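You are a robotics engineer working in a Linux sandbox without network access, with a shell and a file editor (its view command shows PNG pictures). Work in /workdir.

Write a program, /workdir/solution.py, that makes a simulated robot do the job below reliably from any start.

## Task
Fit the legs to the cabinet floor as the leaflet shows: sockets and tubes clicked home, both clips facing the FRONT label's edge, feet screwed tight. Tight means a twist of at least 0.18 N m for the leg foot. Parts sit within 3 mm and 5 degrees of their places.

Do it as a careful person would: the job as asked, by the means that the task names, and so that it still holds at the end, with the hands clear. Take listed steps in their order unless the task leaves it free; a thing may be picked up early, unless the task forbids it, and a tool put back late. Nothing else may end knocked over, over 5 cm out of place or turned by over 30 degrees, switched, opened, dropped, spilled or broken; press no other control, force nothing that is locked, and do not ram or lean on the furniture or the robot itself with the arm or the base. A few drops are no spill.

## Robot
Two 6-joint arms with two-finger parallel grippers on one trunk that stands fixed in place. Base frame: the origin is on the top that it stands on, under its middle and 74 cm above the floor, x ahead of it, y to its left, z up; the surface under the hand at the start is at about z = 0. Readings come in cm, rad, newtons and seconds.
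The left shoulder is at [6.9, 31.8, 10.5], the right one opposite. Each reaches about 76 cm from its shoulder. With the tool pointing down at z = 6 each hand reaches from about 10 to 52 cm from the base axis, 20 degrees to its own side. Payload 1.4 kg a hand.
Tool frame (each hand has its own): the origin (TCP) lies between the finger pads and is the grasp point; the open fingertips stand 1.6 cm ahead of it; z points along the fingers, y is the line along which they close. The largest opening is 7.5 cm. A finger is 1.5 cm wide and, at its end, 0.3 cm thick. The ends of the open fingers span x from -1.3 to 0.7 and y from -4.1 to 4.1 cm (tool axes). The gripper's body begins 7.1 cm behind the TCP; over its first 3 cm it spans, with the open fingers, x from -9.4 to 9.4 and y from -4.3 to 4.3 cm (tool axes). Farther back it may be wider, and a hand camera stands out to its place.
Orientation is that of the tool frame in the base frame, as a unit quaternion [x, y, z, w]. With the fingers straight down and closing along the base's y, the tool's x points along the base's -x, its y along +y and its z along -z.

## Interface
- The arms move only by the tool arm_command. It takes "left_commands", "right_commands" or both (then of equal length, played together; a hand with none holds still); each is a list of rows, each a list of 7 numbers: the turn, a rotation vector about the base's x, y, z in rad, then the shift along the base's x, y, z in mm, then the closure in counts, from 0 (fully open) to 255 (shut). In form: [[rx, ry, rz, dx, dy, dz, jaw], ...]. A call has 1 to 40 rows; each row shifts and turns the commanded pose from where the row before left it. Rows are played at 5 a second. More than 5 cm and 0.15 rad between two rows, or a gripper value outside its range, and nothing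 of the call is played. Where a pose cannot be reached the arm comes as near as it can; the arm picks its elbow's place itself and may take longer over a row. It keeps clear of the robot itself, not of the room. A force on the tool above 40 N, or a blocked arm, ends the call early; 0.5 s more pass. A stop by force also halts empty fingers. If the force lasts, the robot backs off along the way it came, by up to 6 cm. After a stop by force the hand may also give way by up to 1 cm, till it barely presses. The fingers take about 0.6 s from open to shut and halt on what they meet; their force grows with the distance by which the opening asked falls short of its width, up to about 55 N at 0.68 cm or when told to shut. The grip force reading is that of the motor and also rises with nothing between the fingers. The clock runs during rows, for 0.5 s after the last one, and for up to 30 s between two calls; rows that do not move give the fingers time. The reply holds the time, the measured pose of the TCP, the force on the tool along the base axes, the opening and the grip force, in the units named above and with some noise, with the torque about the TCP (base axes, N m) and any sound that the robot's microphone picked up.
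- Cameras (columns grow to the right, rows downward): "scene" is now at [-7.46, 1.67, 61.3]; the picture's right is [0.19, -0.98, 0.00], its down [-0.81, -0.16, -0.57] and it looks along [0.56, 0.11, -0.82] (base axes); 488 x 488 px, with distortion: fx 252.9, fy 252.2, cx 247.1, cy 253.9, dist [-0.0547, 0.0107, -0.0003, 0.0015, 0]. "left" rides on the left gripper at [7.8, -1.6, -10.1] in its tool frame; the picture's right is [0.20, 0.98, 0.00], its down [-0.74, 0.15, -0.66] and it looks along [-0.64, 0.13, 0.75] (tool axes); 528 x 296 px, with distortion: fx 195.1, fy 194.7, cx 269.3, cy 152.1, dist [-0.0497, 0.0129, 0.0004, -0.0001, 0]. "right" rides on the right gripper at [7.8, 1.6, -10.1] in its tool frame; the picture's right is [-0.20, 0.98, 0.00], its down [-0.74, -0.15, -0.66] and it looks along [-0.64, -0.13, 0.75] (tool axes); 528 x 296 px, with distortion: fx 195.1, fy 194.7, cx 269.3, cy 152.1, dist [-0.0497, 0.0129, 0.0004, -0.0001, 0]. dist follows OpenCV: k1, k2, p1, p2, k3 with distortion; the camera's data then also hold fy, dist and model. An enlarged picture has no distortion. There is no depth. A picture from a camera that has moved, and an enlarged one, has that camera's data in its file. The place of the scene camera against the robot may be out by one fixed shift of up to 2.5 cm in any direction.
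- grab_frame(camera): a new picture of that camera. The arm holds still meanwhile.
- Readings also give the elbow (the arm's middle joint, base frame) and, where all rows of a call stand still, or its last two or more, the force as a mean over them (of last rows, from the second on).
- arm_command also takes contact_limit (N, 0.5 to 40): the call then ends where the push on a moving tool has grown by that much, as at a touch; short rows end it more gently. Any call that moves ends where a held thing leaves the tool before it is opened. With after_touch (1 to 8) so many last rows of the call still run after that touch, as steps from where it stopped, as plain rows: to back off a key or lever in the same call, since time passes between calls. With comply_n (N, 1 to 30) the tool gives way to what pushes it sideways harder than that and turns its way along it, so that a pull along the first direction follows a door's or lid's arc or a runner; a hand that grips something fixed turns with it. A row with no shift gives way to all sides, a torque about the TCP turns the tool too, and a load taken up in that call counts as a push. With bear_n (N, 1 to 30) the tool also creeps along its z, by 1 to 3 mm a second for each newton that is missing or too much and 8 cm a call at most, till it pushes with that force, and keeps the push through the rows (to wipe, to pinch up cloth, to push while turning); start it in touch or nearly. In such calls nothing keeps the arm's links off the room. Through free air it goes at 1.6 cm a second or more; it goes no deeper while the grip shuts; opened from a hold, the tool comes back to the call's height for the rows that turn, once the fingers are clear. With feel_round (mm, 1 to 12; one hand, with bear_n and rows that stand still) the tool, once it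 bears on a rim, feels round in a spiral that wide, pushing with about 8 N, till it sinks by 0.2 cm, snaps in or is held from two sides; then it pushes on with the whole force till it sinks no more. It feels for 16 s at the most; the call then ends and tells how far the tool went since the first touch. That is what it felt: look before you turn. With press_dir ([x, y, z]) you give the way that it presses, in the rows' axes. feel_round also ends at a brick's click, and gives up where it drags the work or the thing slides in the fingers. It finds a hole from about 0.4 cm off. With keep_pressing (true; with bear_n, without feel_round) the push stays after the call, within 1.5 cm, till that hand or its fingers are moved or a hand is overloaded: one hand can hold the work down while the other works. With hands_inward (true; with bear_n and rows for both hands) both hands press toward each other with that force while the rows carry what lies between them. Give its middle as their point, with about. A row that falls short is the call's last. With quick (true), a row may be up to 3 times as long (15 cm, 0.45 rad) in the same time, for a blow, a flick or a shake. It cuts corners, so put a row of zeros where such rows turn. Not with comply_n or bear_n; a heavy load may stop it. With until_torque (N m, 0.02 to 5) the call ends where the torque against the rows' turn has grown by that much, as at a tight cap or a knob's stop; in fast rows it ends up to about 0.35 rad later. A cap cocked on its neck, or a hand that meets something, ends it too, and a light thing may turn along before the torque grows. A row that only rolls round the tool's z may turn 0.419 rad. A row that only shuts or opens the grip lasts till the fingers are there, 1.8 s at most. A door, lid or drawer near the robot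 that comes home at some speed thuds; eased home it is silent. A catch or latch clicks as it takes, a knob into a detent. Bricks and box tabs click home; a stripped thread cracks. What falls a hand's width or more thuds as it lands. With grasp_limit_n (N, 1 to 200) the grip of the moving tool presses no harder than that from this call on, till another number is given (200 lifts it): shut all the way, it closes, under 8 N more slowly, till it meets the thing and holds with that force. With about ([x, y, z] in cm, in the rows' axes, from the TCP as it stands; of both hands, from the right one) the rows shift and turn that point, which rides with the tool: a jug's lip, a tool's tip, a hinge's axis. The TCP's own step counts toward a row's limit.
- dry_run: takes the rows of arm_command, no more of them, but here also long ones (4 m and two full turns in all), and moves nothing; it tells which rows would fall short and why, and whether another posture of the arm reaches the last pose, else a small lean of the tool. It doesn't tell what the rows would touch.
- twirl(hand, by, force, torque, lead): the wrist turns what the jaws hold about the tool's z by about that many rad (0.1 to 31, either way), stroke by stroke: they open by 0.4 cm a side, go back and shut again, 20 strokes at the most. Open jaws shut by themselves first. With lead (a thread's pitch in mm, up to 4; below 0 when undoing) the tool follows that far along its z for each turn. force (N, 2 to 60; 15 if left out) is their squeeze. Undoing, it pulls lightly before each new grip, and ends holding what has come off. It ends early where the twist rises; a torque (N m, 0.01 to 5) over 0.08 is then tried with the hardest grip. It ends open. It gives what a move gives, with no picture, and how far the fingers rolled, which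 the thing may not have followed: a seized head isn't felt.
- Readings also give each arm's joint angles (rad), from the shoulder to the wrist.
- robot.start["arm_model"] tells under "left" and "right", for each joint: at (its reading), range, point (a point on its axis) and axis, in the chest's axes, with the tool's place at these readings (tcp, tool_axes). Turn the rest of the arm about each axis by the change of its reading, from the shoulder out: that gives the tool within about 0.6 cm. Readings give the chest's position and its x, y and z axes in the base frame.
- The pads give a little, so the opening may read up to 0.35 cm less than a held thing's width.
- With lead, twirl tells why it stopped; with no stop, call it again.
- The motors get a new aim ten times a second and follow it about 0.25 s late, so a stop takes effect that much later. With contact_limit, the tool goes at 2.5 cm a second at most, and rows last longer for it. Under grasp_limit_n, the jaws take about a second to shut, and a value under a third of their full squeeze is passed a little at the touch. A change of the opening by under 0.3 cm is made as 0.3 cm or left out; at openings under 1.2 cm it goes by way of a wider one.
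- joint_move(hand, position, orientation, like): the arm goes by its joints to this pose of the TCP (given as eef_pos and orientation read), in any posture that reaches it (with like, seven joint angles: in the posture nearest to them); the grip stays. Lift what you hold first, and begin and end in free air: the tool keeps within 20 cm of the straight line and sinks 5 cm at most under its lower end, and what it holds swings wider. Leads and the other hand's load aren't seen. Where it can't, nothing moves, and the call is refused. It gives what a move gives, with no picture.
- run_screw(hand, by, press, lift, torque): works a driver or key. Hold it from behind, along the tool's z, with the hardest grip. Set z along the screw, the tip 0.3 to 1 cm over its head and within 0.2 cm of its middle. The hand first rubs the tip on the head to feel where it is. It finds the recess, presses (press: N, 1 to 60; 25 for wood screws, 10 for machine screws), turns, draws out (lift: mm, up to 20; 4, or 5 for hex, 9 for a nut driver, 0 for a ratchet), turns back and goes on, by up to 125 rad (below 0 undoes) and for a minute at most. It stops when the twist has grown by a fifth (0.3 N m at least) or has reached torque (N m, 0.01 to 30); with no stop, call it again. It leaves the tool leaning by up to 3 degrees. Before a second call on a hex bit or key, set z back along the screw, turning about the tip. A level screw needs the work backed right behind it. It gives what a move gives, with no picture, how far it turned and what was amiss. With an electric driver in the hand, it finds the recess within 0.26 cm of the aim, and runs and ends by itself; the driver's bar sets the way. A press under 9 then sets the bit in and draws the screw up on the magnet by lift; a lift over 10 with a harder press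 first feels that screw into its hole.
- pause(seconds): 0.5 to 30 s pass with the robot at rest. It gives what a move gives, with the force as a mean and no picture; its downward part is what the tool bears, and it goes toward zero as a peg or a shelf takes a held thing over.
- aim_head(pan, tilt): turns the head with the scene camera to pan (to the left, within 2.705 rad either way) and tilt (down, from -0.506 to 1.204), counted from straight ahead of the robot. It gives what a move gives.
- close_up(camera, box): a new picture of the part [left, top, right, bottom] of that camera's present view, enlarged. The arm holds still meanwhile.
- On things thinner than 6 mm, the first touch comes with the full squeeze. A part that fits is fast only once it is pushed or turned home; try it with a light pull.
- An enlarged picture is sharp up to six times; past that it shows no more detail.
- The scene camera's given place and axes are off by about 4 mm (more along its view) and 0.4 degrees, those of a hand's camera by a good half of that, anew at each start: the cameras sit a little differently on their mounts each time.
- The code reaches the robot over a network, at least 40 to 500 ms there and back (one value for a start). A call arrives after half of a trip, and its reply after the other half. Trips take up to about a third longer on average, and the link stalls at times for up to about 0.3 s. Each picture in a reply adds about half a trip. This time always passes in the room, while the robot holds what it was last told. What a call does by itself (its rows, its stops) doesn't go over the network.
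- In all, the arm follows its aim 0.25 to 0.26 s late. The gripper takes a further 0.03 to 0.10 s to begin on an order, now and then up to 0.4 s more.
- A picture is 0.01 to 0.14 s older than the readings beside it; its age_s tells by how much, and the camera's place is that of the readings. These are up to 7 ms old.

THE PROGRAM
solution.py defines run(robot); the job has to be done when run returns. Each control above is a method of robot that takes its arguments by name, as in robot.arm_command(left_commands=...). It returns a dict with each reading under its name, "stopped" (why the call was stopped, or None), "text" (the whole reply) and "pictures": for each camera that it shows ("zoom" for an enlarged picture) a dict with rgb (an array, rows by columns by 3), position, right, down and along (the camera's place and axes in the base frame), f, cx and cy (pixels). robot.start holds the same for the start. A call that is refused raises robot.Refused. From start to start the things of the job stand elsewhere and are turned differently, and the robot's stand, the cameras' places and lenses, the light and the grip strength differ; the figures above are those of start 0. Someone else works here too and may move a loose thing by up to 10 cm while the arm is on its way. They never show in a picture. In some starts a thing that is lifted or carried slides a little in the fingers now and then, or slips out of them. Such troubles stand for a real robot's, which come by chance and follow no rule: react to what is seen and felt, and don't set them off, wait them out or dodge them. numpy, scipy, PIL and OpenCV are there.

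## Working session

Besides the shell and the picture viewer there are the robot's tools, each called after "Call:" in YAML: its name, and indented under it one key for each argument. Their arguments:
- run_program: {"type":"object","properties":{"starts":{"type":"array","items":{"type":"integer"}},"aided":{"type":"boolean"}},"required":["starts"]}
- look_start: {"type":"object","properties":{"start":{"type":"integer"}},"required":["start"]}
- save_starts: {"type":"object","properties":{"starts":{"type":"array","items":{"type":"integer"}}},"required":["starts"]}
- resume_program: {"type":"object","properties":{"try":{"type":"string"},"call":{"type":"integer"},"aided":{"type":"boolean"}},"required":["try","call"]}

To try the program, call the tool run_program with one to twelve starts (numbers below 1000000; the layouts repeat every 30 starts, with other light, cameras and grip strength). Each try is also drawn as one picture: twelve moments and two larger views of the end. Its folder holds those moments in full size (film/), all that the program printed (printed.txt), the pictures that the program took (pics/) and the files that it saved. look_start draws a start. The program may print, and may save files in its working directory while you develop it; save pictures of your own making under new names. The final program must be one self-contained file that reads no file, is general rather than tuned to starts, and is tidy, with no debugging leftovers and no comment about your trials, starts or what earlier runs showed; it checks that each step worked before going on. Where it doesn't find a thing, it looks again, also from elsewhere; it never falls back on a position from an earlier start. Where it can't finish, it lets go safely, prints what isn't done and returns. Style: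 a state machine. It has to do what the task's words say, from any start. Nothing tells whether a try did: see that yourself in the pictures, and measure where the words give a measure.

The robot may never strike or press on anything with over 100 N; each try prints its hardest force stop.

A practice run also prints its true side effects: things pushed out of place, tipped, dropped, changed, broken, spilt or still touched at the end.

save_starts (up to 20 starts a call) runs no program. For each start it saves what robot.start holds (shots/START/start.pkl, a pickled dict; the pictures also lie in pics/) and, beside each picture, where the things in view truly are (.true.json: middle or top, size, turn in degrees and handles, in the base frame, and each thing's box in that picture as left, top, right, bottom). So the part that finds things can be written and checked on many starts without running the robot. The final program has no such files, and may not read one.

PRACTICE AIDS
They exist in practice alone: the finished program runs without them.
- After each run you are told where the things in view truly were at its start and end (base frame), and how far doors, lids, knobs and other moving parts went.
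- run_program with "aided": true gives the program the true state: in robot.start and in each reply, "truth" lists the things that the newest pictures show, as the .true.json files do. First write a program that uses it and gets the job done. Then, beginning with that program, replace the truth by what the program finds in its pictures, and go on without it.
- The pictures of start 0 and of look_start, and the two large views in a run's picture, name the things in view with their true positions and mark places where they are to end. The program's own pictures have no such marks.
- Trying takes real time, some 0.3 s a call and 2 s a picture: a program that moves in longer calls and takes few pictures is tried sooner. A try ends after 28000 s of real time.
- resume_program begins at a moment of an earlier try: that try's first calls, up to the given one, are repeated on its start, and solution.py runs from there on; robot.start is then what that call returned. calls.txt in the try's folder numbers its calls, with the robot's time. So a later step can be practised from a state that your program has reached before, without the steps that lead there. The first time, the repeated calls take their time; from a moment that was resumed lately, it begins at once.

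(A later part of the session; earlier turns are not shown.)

View /workdir/view/a.png

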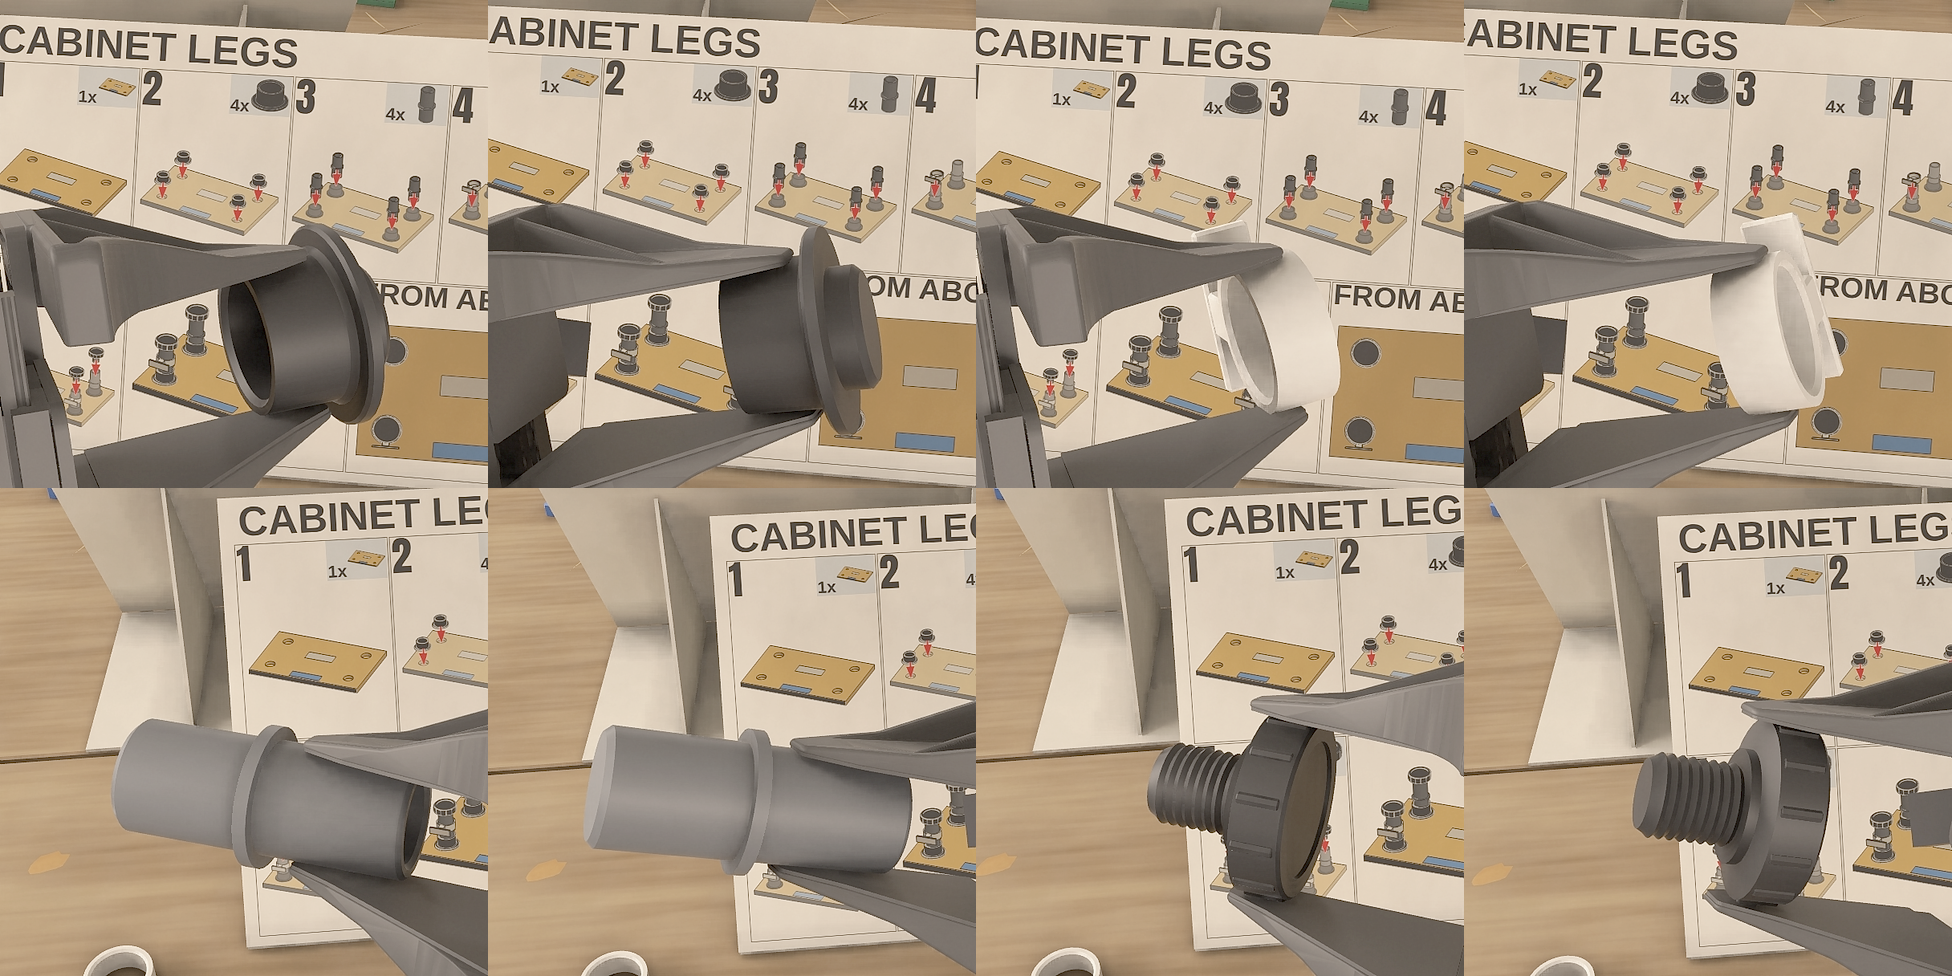

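View /workdir/view/b.png

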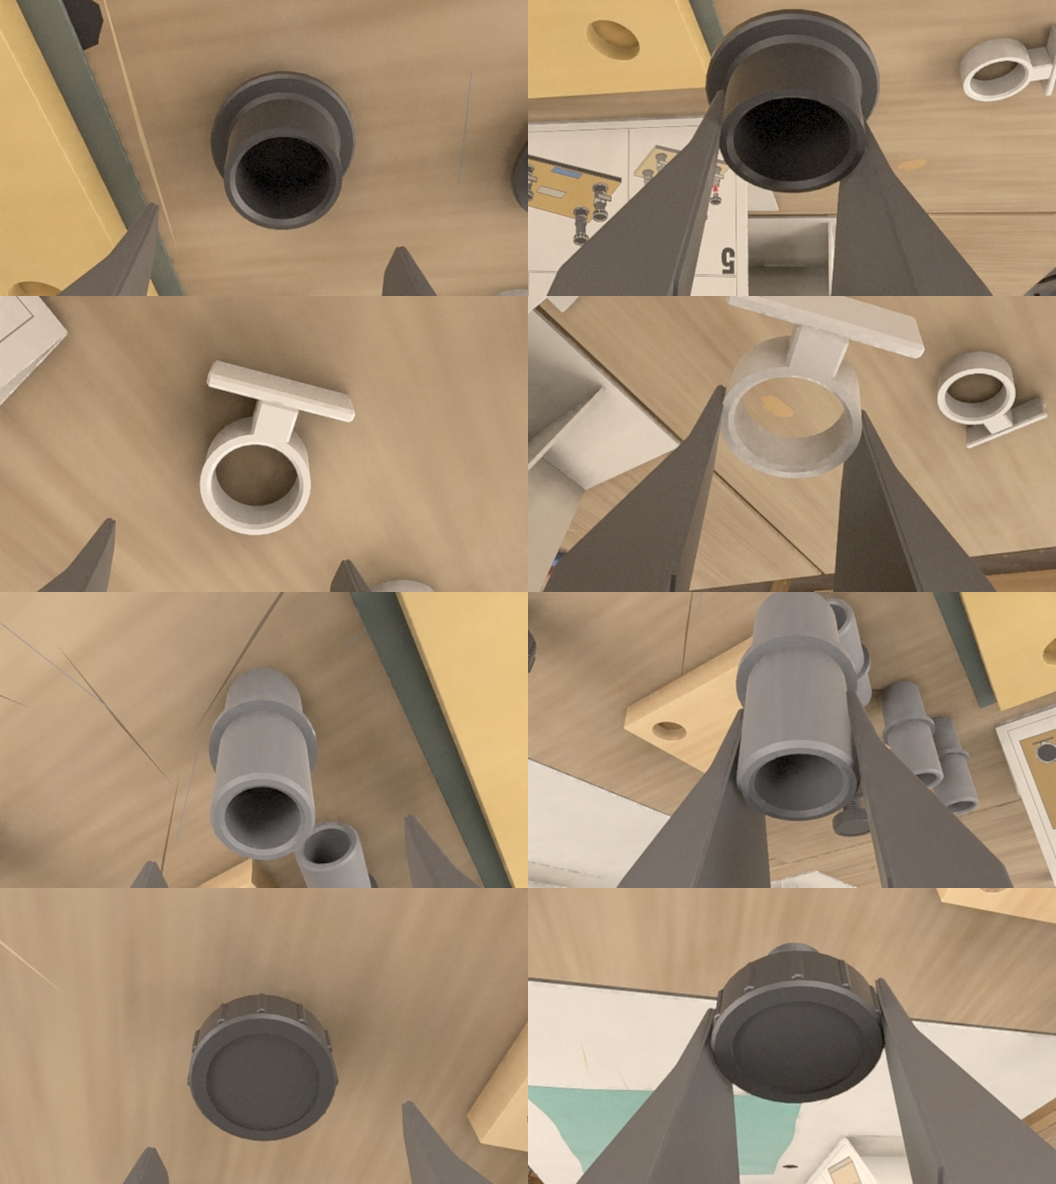

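```bash
cd /workdir; ls; ls src tools exp runs; wc -l src/* tools/*; cat src/a_head.py src/b_kin.py
```

```text
exp
pics
runs
shots
solution.py
src
start0
tools
view
exp:
e1.py
e2.py
e3.py

runs:
002_start1
003_start0
004_start0
005_start14
006_start14
007_start14
008_start14
009_start14

src:
a_head.py
b_kin.py
c_view.py
d_shape.py
e_parts.py
f_arm.py
g_calib.py

tools:
an1.py
an2.py
an3.py
an4.py
an5.py
exp_base.py
kin0.py
lib.py
mk.sh
reach.py
tile.py
   84 src/a_head.py
   73 src/b_kin.py
   83 src/c_view.py
  244 src/d_shape.py
   19 src/e_parts.py
  186 src/f_arm.py
   53 src/g_calib.py
   18 tools/an1.py
   11 tools/an2.py
   24 tools/an3.py
   28 tools/an4.py
   12 tools/an5.py
   43 tools/exp_base.py
   19 tools/kin0.py
   22 tools/lib.py
    3 tools/mk.sh
   24 tools/reach.py
   16 tools/tile.py
  962 total
"""Fits four legs (socket, tube, clip, foot) to a cabinet floor. Lengths are in cm, angles in rad."""
import math
from functools import cached_property

import cv2
import numpy as np
from scipy import ndimage
from scipy.optimize import least_squares
from scipy.spatial import ConvexHull
from scipy.spatial.transform import Rotation

UP = np.array([0.0, 0.0, 1.0])
HANDS = ("left", "right")


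def unit(v):
    v = np.asarray(v, float)
    return v / np.maximum(np.linalg.norm(v, axis=-1, keepdims=True), 1e-12)


def turn(rotvec):
    return Rotation.from_rotvec(rotvec).as_matrix()


def rotvec(matrix):
    return Rotation.from_matrix(matrix).as_rotvec()


def wrap(angle):
    return (angle + np.pi) % (2 * np.pi) - np.pi


def turn_between(a, b):
    """The shortest rotation that takes direction a to direction b."""
    a, b = unit(a), unit(b)
    axis = np.cross(a, b)
    sine = np.linalg.norm(axis)
    if sine < 1e-9:
        return np.eye(3) if a @ b > 0 else turn(np.pi * unit(np.cross(a, [0.6, 0.8, 0.1])))
    return turn(axis / sine * math.atan2(sine, a @ b))


def angle_between(a, b):
    return math.acos(float(np.clip(unit(a) @ unit(b), -1, 1)))


class Pose:
    """A rigid placement: rotation R and position p."""

    def __init__(self, R=None, p=None):
        self.R = np.eye(3) if R is None else np.array(R, float)
        self.p = np.zeros(3) if p is None else np.array(p, float)

    def __matmul__(self, other):
        return Pose(self.R @ other.R, self.R @ other.p + self.p)

    def __call__(self, points):
        return np.asarray(points, float) @ self.R.T + self.p

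    def inv(self):
        return Pose(self.R.T, -self.R.T @ self.p)

    def shifted(self, shift):
        return Pose(self.R, self.p + shift)

    def turned(self, R, about=None):
        about = self.p if about is None else np.asarray(about, float)
        return Pose(R @ self.R, about + R @ (self.p - about))

    def toward(self, other, share):
        return Pose(turn(share * rotvec(other.R @ self.R.T)) @ self.R, self.p + share * (other.p - self.p))

    @property
    def axis(self):
        return self.R[:, 2]

    @property
    def yaw(self):
        return math.atan2(self.R[1, 0], self.R[0, 0])


def upright(p, yaw=0.0):
    return Pose(turn(UP * yaw), p)


# ---------------------------------------------------------------- arm geometry

SHOULDER_OUT, UPPER_ARM, WRIST_LINK = 2.0, 26.4, 7.4
FOREARM = np.array([24.5, 6.0])
TCP_FROM_WRIST = np.array([4.4, 0.0, 16.625])
TOOL_AT_ZERO = np.array([[0.0, 0, 1], [0, 1, 0], [-1, 0, 0]])


class Kinematics:
    """One arm. Its six angles are counted as on the right arm, with the wrist's yaw from its middle."""

    def __init__(self, model, chest):
        joints = [0, 1, 3, 4, 5, 6]
        side = np.sign(model["axis"][0][2])
        self.sign = np.array([side, 1, 1, 1, side, side])
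        self.zero = np.array([0, 0, 0, 0, np.pi / 2, 0])
        ends = (np.array(model["range"])[joints] - self.zero[:, None]) * self.sign[:, None]
        self.low, self.high = ends.min(1), ends.max(1)
        self.base = np.array([model["point"][0][0], model["point"][0][1], model["point"][1][2] + chest[2]])

    def from_reading(self, angles):
        return (np.array(angles)[[0, 1, 3, 4, 5, 6]] - self.zero) * self.sign

    def to_reading(self, q):
        return np.insert(q * self.sign + self.zero, 2, 0.0).tolist()

    def chain(self, q):
        """Points on the joints' axes, the axes, and the tool's pose."""
        swing = turn([0, 0, q[0]])
        upper = swing @ turn([0, q[1], 0])
        fore = upper @ turn([0, q[2] - np.pi / 2, 0])
        link = fore @ turn([0, q[3], 0])
        tool = link @ turn([0, 0, -q[4]]) @ turn([q[5], 0, 0]) @ TOOL_AT_ZERO
        shoulder = self.base + swing[:, 0] * SHOULDER_OUT
        elbow = shoulder + upper[:, 2] * UPPER_ARM
        knuckle = elbow + fore @ [FOREARM[0], 0, FOREARM[1]]
        wrist = knuckle + link[:, 0] * WRIST_LINK
        points = np.array([self.base, shoulder, elbow, knuckle, wrist, wrist])
        axes = np.array([UP, swing[:, 1], swing[:, 1], swing[:, 1], -link[:, 2], tool[:, 2]])
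        return points, axes, Pose(tool, wrist + tool @ TCP_FROM_WRIST)

    def forward(self, q):
        return self.chain(q)[2]

    def jacobian(self, q):
        points, axes, tool = self.chain(q)
        return np.vstack([np.cross(axes, tool.p - points).T, axes.T])

    def inverse(self, R, p, offsets=0.0):
        """Joint angles and the room left to the nearest limit (below 0: out of reach); takes arrays of poses."""
        wrist = p - R @ TCP_FROM_WRIST - self.base
        swing = np.arctan2(wrist[..., 1], wrist[..., 0])
        out = np.stack([np.cos(swing), np.sin(swing), 0 * swing], -1)
        side = np.stack([-np.sin(swing), np.cos(swing), 0 * swing], -1)
        along = R[..., 2]
        pitch = np.arctan2(-along[..., 2], (along * out).sum(-1))
        yaw = -np.arcsin(np.clip((along * side).sum(-1), -1, 1))
        link_up = out * np.sin(pitch)[..., None] + UP * np.cos(pitch)[..., None]
        roll = np.arctan2((R[..., 1] * link_up).sum(-1), -(R[..., 0] * link_up).sum(-1))
        r = np.hypot(wrist[..., 0], wrist[..., 1]) - SHOULDER_OUT - WRIST_LINK * np.cos(pitch)
        h = wrist[..., 2] + WRIST_LINK * np.sin(pitch)
        span, fore = np.hypot(r, h), np.linalg.norm(FOREARM)
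        bend = np.arccos(np.clip((span ** 2 - UPPER_ARM ** 2 - fore ** 2) / (2 * UPPER_ARM * fore), -1, 1))
        shoulder = np.arctan2(r, h) - np.arctan2(fore * np.sin(bend), UPPER_ARM + fore * np.cos(bend))
        elbow = bend + math.atan2(FOREARM[1], FOREARM[0])
        q = np.stack([swing, shoulder, elbow, pitch + np.pi / 2 - shoulder - elbow, yaw, roll], -1)
        room = np.minimum(q - offsets - self.low, self.high - q + offsets).min(-1)
        return q, np.minimum(room, np.minimum(0.5 * (bend - 0.3), 0.1 * (r + WRIST_LINK * np.cos(pitch) - 6.0)))

    def solve(self, pose):
        return self.inverse(pose.R, pose.p)
```

```bash
cd /workdir; cat src/c_view.py src/d_shape.py src/e_parts.py
```

```text
# ---------------------------------------------------------------- pictures

CLEAR_EDGE = 2.5


class View:
    """A picture with its camera. The camera's frame has x to the right, y down and z along the view."""

    def __init__(self, picture):
        self.rgb = np.asarray(picture["rgb"])
        self.size = np.array(self.rgb.shape[1::-1])
        u, _, vt = np.linalg.svd(np.array([picture[k] for k in ("right", "down", "along")], float).T)
        self.told = Pose(u @ vt, picture["position"])
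        self.pose = self.told
        self.focal = np.array([picture["f"], picture.get("fy", picture["f"])], float)
        self.centre = np.array([picture["cx"], picture["cy"]], float)
        self.dist = np.array(picture.get("dist", np.zeros(5)), float)

    def distort(self, xy):
        k1, k2, p1, p2, k3 = self.dist
        x, y = xy[..., 0], xy[..., 1]
        rr = np.minimum(x * x + y * y, 4.0)
        gain = 1 + rr * (k1 + rr * (k2 + rr * k3))
        return np.stack([x * gain + 2 * p1 * x * y + p2 * (rr + 2 * x * x),
                         y * gain + p1 * (rr + 2 * y * y) + 2 * p2 * x * y], -1)

    def pixels(self, local):
        """Pixels of points that are given in the camera's frame."""
        return self.distort(local[..., :2] / np.maximum(local[..., 2:], 0.1)) * self.focal + self.centre

    def project(self, points):
        return self.pixels(self.pose.inv()(points))

    def rays(self, pixels):
        seen = (np.asarray(pixels, float) - self.centre) / self.focal
        xy = seen
        for _ in range(8 if self.dist.any() else 0):
            xy = xy + seen - self.distort(xy)
        return unit(np.concatenate([xy, np.ones_like(xy[..., :1])], -1)) @ self.pose.R.T

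    def on_level(self, pixels, height):
        rays = self.rays(pixels)
        return self.pose.p + rays * ((height - self.pose.p[2]) / np.minimum(rays[..., 2:], -1e-3))

    def holds(self, pixels, margin=0.0):
        return ((pixels >= margin) & (pixels <= self.size - 1 - margin)).all(-1)

    def scale_at(self, point):
        """Pixels per cm at that point."""
        return self.focal[0] / max(self.pose.inv()(point)[2], 1.0)

    @cached_property
    def tones(self):
        """The picture, smoothed, with the dark tones spread."""
        return cv2.GaussianBlur(255 * (self.rgb.astype(np.float32) / 255) ** 0.7, (0, 0), 0.8)

    @cached_property
    def edge_field(self):
        """For each pixel, how clear its edge is (0 to 1) times the cosine and sine of twice the edge's direction."""
        gx, gy = (cv2.Sobel(self.tones, cv2.CV_32F, *d, scale=1 / 8) for d in ((1, 0), (0, 1)))
        field = np.dstack([(gx * gx - gy * gy).mean(2), 2 * (gx * gy).mean(2)])
        energy = np.linalg.norm(field, axis=2, keepdims=True)
        return field / (energy + CLEAR_EDGE ** 2)

    def sample(self, image, pixels):
        flat = np.asarray(pixels, np.float32).reshape(len(pixels), -1, 2)
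        values = cv2.remap(image, flat, None, cv2.INTER_LINEAR, borderMode=cv2.BORDER_REPLICATE)
        return values.reshape(np.shape(pixels)[:-1] + image.shape[2:])

    def edges_near(self, pixels, normals, reach):
        """For each pixel, the offset along its normal to the likeliest edge, and how clear that is (0 to 1)."""
        steps = np.arange(-math.ceil(reach) - 1.5, math.ceil(reach) + 1.6, 0.5)
        along = normals[:, ::-1] * [1, -1]
        line = pixels[:, None] + steps[None, :, None] * normals[:, None]
        profile = sum(self.sample(self.tones, line + side * along[:, None]) for side in (-1.5, 0, 1.5)) / 3
        slope = np.sqrt(((profile[:, 2:] - profile[:, :-2]) ** 2).mean(2))
        before, here, after, steps = slope[:, :-2], slope[:, 1:-1], slope[:, 2:], steps[2:-2]
        clear = np.where((here >= before) & (here > after), here ** 2 / (here ** 2 + CLEAR_EDGE ** 2), 0)
        best = np.argmax(clear * here ** 0.25 * np.exp(-(1.4 * steps / reach) ** 2), 1)
        a, b, c, clear = (v[np.arange(len(best)), best] for v in (before, here, after, clear))
        return steps[best] + 0.25 * np.clip((c - a) / np.maximum(2 * b - a - c, 1e-6), -1, 1), clear


# ---------------------------------------------------------------- shapes

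def box_corners(low, high):
    return np.array([[x, y, z] for x in (low[0], high[0]) for y in (low[1], high[1]) for z in (low[2], high[2])], float)


def box_lines(low, high):
    c = box_corners(low, high)
    return [(c[i], c[i + k]) for k in (1, 2, 4) for i in range(8) if not i & k]


def flat_lines(low, high, z):
    c = [(low[0], low[1], z), (high[0], low[1], z), (high[0], high[1], z), (low[0], high[1], z)]
    return [(c[i - 1], c[i]) for i in range(4)]


class Shape:
    """A solid: a profile of (radius, height) points turned round z, counter-clockwise, plus convex blocks.
    Its drawn edges are the profile's rims and outlines, and the given lines and circles."""

    def __init__(self, profile=(), blocks=(), lines=(), circles=()):
        self.profile = np.array(profile, float).reshape(-1, 2)
        self.blocks = [np.array(b, float) for b in blocks]
        self.planes = [np.unique(ConvexHull(b).equations.round(6), axis=0) for b in self.blocks]
        self.lines = np.array(lines, float).reshape(-1, 2, 3)
        self.circles = list(circles)
        self.start, self.end = self.profile, np.roll(self.profile, -1, 0)
        self.normal = unit((self.end - self.start)[:, ::-1] * [1, -1])
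        ring = np.linspace(0, 2 * np.pi, 16, endpoint=False)
        rims = [np.c_[r * np.cos(ring), r * np.sin(ring), z + 0 * ring] for r, z in self.profile]
        self.corners = np.vstack(rims + self.blocks + [self.lines.reshape(-1, 3)])
        self.middle = (self.corners.min(0) + self.corners.max(0)) / 2
        self.radius = np.linalg.norm(self.corners - self.middle, axis=1).max()

    def hit(self, eye, rays):
        """How far each unit ray from the eye goes till it meets the solid (inf where it misses)."""
        reach = np.full(len(rays), np.inf)
        to_middle = self.middle - eye
        near = to_middle @ to_middle - np.maximum(rays @ to_middle, 0) ** 2 < self.radius ** 2
        rays, found = rays[near], reach[near]
        with np.errstate(divide="ignore", invalid="ignore"):
            flat_a, flat_b, flat_c = (rays[:, :2] ** 2).sum(1), rays[:, :2] @ eye[:2], eye[:2] @ eye[:2]
            for (r0, z0), (r1, z1) in zip(self.start, self.end):
                if z0 == z1:
                    t = (z0 - eye[2]) / rays[:, 2]
                    rr = flat_c + t * (2 * flat_b + t * flat_a)
                    found = np.where((t > 0) & (t < found) & ((rr - r0 * r0) * (rr - r1 * r1) <= 0), t, found)
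                elif r0 + r1 > 0:
                    slope = (r1 - r0) / (z1 - z0)
                    at_eye, rate = r0 + slope * (eye[2] - z0), slope * rays[:, 2]
                    a, b = flat_a - rate ** 2, flat_b - at_eye * rate
                    root = np.sqrt(b * b - a * (flat_c - at_eye ** 2))
                    for t in ((-b - root) / a, (-b + root) / a):
                        z = eye[2] + t * rays[:, 2]
                        found = np.where((t > 0) & (t < found) & ((z - z0) * (z - z1) <= 0), t, found)
            for planes in self.planes:
                rate = rays @ planes[:, :3].T
                t = -(planes[:, :3] @ eye + planes[:, 3]) / rate
                enter, leave = np.where(rate < 0, t, 0).max(1), np.where(rate >= 0, t, np.inf).min(1)
                found = np.where((enter < leave) & (enter < found), enter, found)
        reach[near] = found
        return reach

    def edges(self, eye, spacing):
        """Points on the edges that can be seen from the eye, and the edges' directions there."""
        points, directions, lifted = [], [], []

        def add_line(a, b, outward):
            count = max(1, round(np.linalg.norm(b - a) / spacing))
            points.append(a + (np.arange(count)[:, None] + 0.5) / count * (b - a))
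            directions.append(np.tile(unit(b - a), (count, 1)))
            lifted.append(points[-1] + 0.02 * outward)

        def add_circle(centre, r, outward):
            angle = np.linspace(0, 2 * np.pi, max(12, round(2 * np.pi * r / spacing)), endpoint=False)
            radial = np.c_[np.cos(angle), np.sin(angle), 0 * angle]
            points.append(centre + r * radial)
            directions.append(radial[:, [1, 0, 2]] * [-1, 1, 0])
            lifted.append(points[-1] + 0.02 * (outward[0] * radial + outward[1] * UP))

        for i, ((r0, z0), (r1, z1)) in enumerate(zip(self.start, self.end)):
            if r0 > 0:
                add_circle(UP * z0, r0, unit(self.normal[i] + self.normal[i - 1]))
            if r0 == r1 and z1 > z0 and np.hypot(*eye[:2]) > r0:
                for side in (-1, 1):
                    angle = math.atan2(eye[1], eye[0]) + side * math.acos(r0 / np.hypot(*eye[:2]))
                    radial = np.array([math.cos(angle), math.sin(angle), 0])
                    add_line(r0 * radial + UP * z0, r0 * radial + UP * z1, radial)
        for a, b in self.lines:
            add_line(a, b, np.zeros(3))
        for centre, r in self.circles:
            add_circle(np.array(centre), r, (0, 1))
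        points, directions, lifted = np.vstack(points), np.vstack(directions), np.vstack(lifted) - eye
        seen = self.hit(eye, unit(lifted)) > np.linalg.norm(lifted, axis=1) - 0.03
        return points[seen], directions[seen]


class Body:
    """A shape at a pose."""

    def __init__(self, shape, pose):
        self.shape, self.pose = shape, pose

    def moved(self, motion):
        return Body(self.shape, motion @ self.pose)

    def hit(self, eye, rays):
        return self.shape.hit(self.pose.inv()(eye), rays @ self.pose.R)

    @property
    def middle(self):
        return self.pose(self.shape.middle)


def unhidden(eye, points, screens, slack=0.1):
    """Which points none of the screening bodies hides from the eye."""
    distance = np.linalg.norm(points - eye, axis=1)
    rays, seen = (points - eye) / distance[:, None], np.ones(len(points), bool)
    for screen in screens:
        seen &= screen.hit(eye, rays) > distance - slack
    return seen


def seen_edges(view, bodies, screens=(), gap=5.0):
    """The bodies' edge points that the view shows, about so many pixels apart, and their directions."""
    eye, points, directions = view.pose.p, [], []
    for body in bodies:
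        spacing = max(gap / view.scale_at(body.middle), body.shape.radius / 60)
        p, d = body.shape.edges(body.pose.inv()(eye), min(spacing, 0.8))
        p, d = body.pose(p), d @ body.pose.R.T
        local = view.pose.inv()(p)
        keep = (local[:, 2] > 2) & view.holds(view.pixels(local), 3) & (np.abs((unit(local) * (d @ view.pose.R)).sum(1)) < 0.97)
        keep[keep] = unhidden(eye, p[keep], [b for b in list(bodies) + list(screens) if b is not body])
        points.append(p[keep])
        directions.append(d[keep])
    return np.vstack(points), np.vstack(directions)


def edge_pixels(view, points, directions):
    pixels = view.project(points)
    along = unit(view.project(points + 0.01 * directions) - pixels)
    return pixels, along[:, ::-1] * [1, -1]


def shift_scores(view, pixels, normals, reach, blur=1.2):
    """How well edges at these pixels match the picture's for each shift of up to reach pixels each way."""
    reach = int(reach)
    low, high = np.floor(pixels.min(0)).astype(int), np.ceil(pixels.max(0)).astype(int) + 1
    stencil = np.zeros((*(high - low)[::-1], 2), np.float32)
    at = np.round(pixels).astype(int) - low
    np.add.at(stencil, (at[:, 1], at[:, 0]), np.c_[normals[:, 0] ** 2 - normals[:, 1] ** 2, 2 * normals.prod(1)])
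    field = np.pad(view.edge_field, ((reach + 1,) * 2, (reach + 1,) * 2, (0, 0)))
    field = field[low[1] + 1:high[1] + 2 * reach + 1, low[0] + 1:high[0] + 2 * reach + 1]
    return cv2.GaussianBlur(cv2.matchTemplate(field, stencil, cv2.TM_CCORR), (0, 0), blur) / len(pixels)


class Fit:
    """Moves a rigid group of bodies till its edges lie on the pictures' edges.
    The motion is counted about and along the axes of frame; slack gives its expected size (3 shifts, 3 turns)."""

    def __init__(self, views, bodies, frame, slack, screens=()):
        self.views, self.bodies, self.frame, self.screens = views, bodies, frame, list(screens)
        self.slack = np.maximum(np.array(slack, float), 1e-5)
        self.state, self.spread = np.zeros(6), np.diag(self.slack ** 2)
        self.match, self.count = 0.0, 0

    def motion_of(self, state):
        return self.frame @ Pose(turn(state[3:]), state[:3]) @ self.frame.inv()

    @property
    def motion(self):
        return self.motion_of(self.state)

    def edges(self, view):
        motion = self.motion
        points, directions = seen_edges(view, [b.moved(motion) for b in self.bodies], self.screens)
        return motion.inv()(points), directions @ motion.R

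    def linear(self, view, points, directions):
        """The edge points' pixels and normals, and how the pixels move with the state."""
        motion = self.motion
        pixels, normals = edge_pixels(view, motion(points), directions @ motion.R.T)
        rates = [(view.project(self.motion_of(self.state + 1e-4 * step)(points)) - pixels) / 1e-4 for step in np.eye(6)]
        return pixels, normals, np.stack(rates, -1)

    def solve(self, rates, offsets, weights):
        stiffness = (rates.T * weights) @ rates + np.diag(self.slack ** -2.0)
        self.spread = np.linalg.inv(stiffness)
        return self.spread @ ((rates.T * weights) @ offsets - self.state / self.slack ** 2)

    def starts(self, view, reach, count):
        """States in which the edges, shifted as a whole by up to reach pixels, match best, with their scores."""
        points, directions = self.edges(view)
        if len(points) < 12:
            return []
        pixels, normals, rates = self.linear(view, points, directions)
        scores = shift_scores(view, pixels, normals, reach)
        rows, columns = np.nonzero(scores == ndimage.maximum_filter(scores, 7))
        rates, found = rates.reshape(-1, 6), []
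        gain = np.linalg.solve(rates.T @ rates / len(points) + np.diag(self.slack ** -2.0), rates.T / len(points))
        for k in np.argsort(-scores[rows, columns])[:count]:
            shift = np.array([columns[k], rows[k]]) - int(reach)
            found.append((scores[rows[k], columns[k]], self.state + gain @ np.tile(shift, len(points))))
        return found

    def refine(self, reaches=(8, 5, 3, 2)):
        for reach in reaches:
            edges = [(view, *self.edges(view)) for view in self.views]
            edges = [e for e in edges if len(e[1])]
            self.match, self.count = 0.0, sum(len(e[1]) for e in edges)
            if self.count < 12:
                break
            for _ in range(2):
                rates, offsets, clear = [], [], []
                for view, points, directions in edges:
                    pixels, normals, rate = self.linear(view, points, directions)
                    offset, clarity = view.edges_near(pixels, normals, reach)
                    rates.append(np.einsum("nik,ni->nk", rate, normals))
                    offsets.append(offset)
                    clear.append(clarity)
                rates, offsets, clear = np.vstack(rates), np.concatenate(offsets), np.concatenate(clear)
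                step = np.zeros(6)
                for width in (0.6 * reach, 0.35 * reach, 0.3 * reach):
                    weights = clear / (1 + ((offsets - rates @ step) / width) ** 2) ** 2
                    step = self.solve(rates, offsets, weights / (0.5 + 0.5 * reach) ** 2)
                self.state = self.state + step
                self.match = float(np.mean(clear * np.exp(-0.5 * (offsets - rates @ step) ** 2)))
        return self

    def search(self, reach, guesses=(np.zeros(6),), count=3, reaches=(8, 5, 3, 2)):
        """Refines the best few starts near the guessed states and keeps the one that ends best."""
        starts, ends = [], []
        for guess in guesses:
            self.state = np.array(guess, float)
            starts += self.starts(self.views[0], reach, count)
        for _, state in sorted(starts, key=lambda s: -s[0])[:count]:
            self.state = state
            self.refine(reaches)
            ends.append((self.match - 0.002 * ((self.state / self.slack) ** 2).sum(), self.state, self.spread, self.match, self.count))
        if ends:
            self.state, self.spread, self.match, self.count = max(ends, key=lambda e: e[0])[1:]
        return self


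# ---------------------------------------------------------------- the things of the job

BOARD_TOP = 2.0
HOLES = np.array([[8.0, 14.5, 0], [8.0, -14.5, 0], [-7.5, 14.5, 0], [-7.5, -14.5, 0]])
BOARD = Shape(blocks=[box_corners((-13, -20, -1.8), (13, 20, 0))],
              lines=box_lines((-13, -20, -1.8), (13, 20, 0)) + flat_lines((0, -5), (4, 5), 0.03)
              + flat_lines((-12.3, -5.5), (-9.3, 5.5), 0.03),
              circles=[(hole, 1.77) for hole in HOLES])

FINGER = np.array([[0.75, 0, 1.65], [0.75, 0.35, 1.65], [-0.3, 0, 1.5], [-0.3, 0.35, 1.5], [-5.5, 0, -4], [-5.5, 2.6, -5.5],
                   [0.75, 2.7, -4.6], [0.75, 2.7, -7.2], [0.75, 0, -7.2], [-5.5, 0, -7.2]])


def gripper_shape(width, margin=0.0):
    grown = FINGER + margin * np.sign(FINGER - [0, 0.2, 0])
    fingers = [(grown + [0, width / 2, 0]) * [1, side, 1] for side in (-1, 1)]
    return Shape(blocks=fingers + [box_corners((-9.4, -4.3, -11), (0.8 + margin, 4.3, -6.2 + margin))])
```

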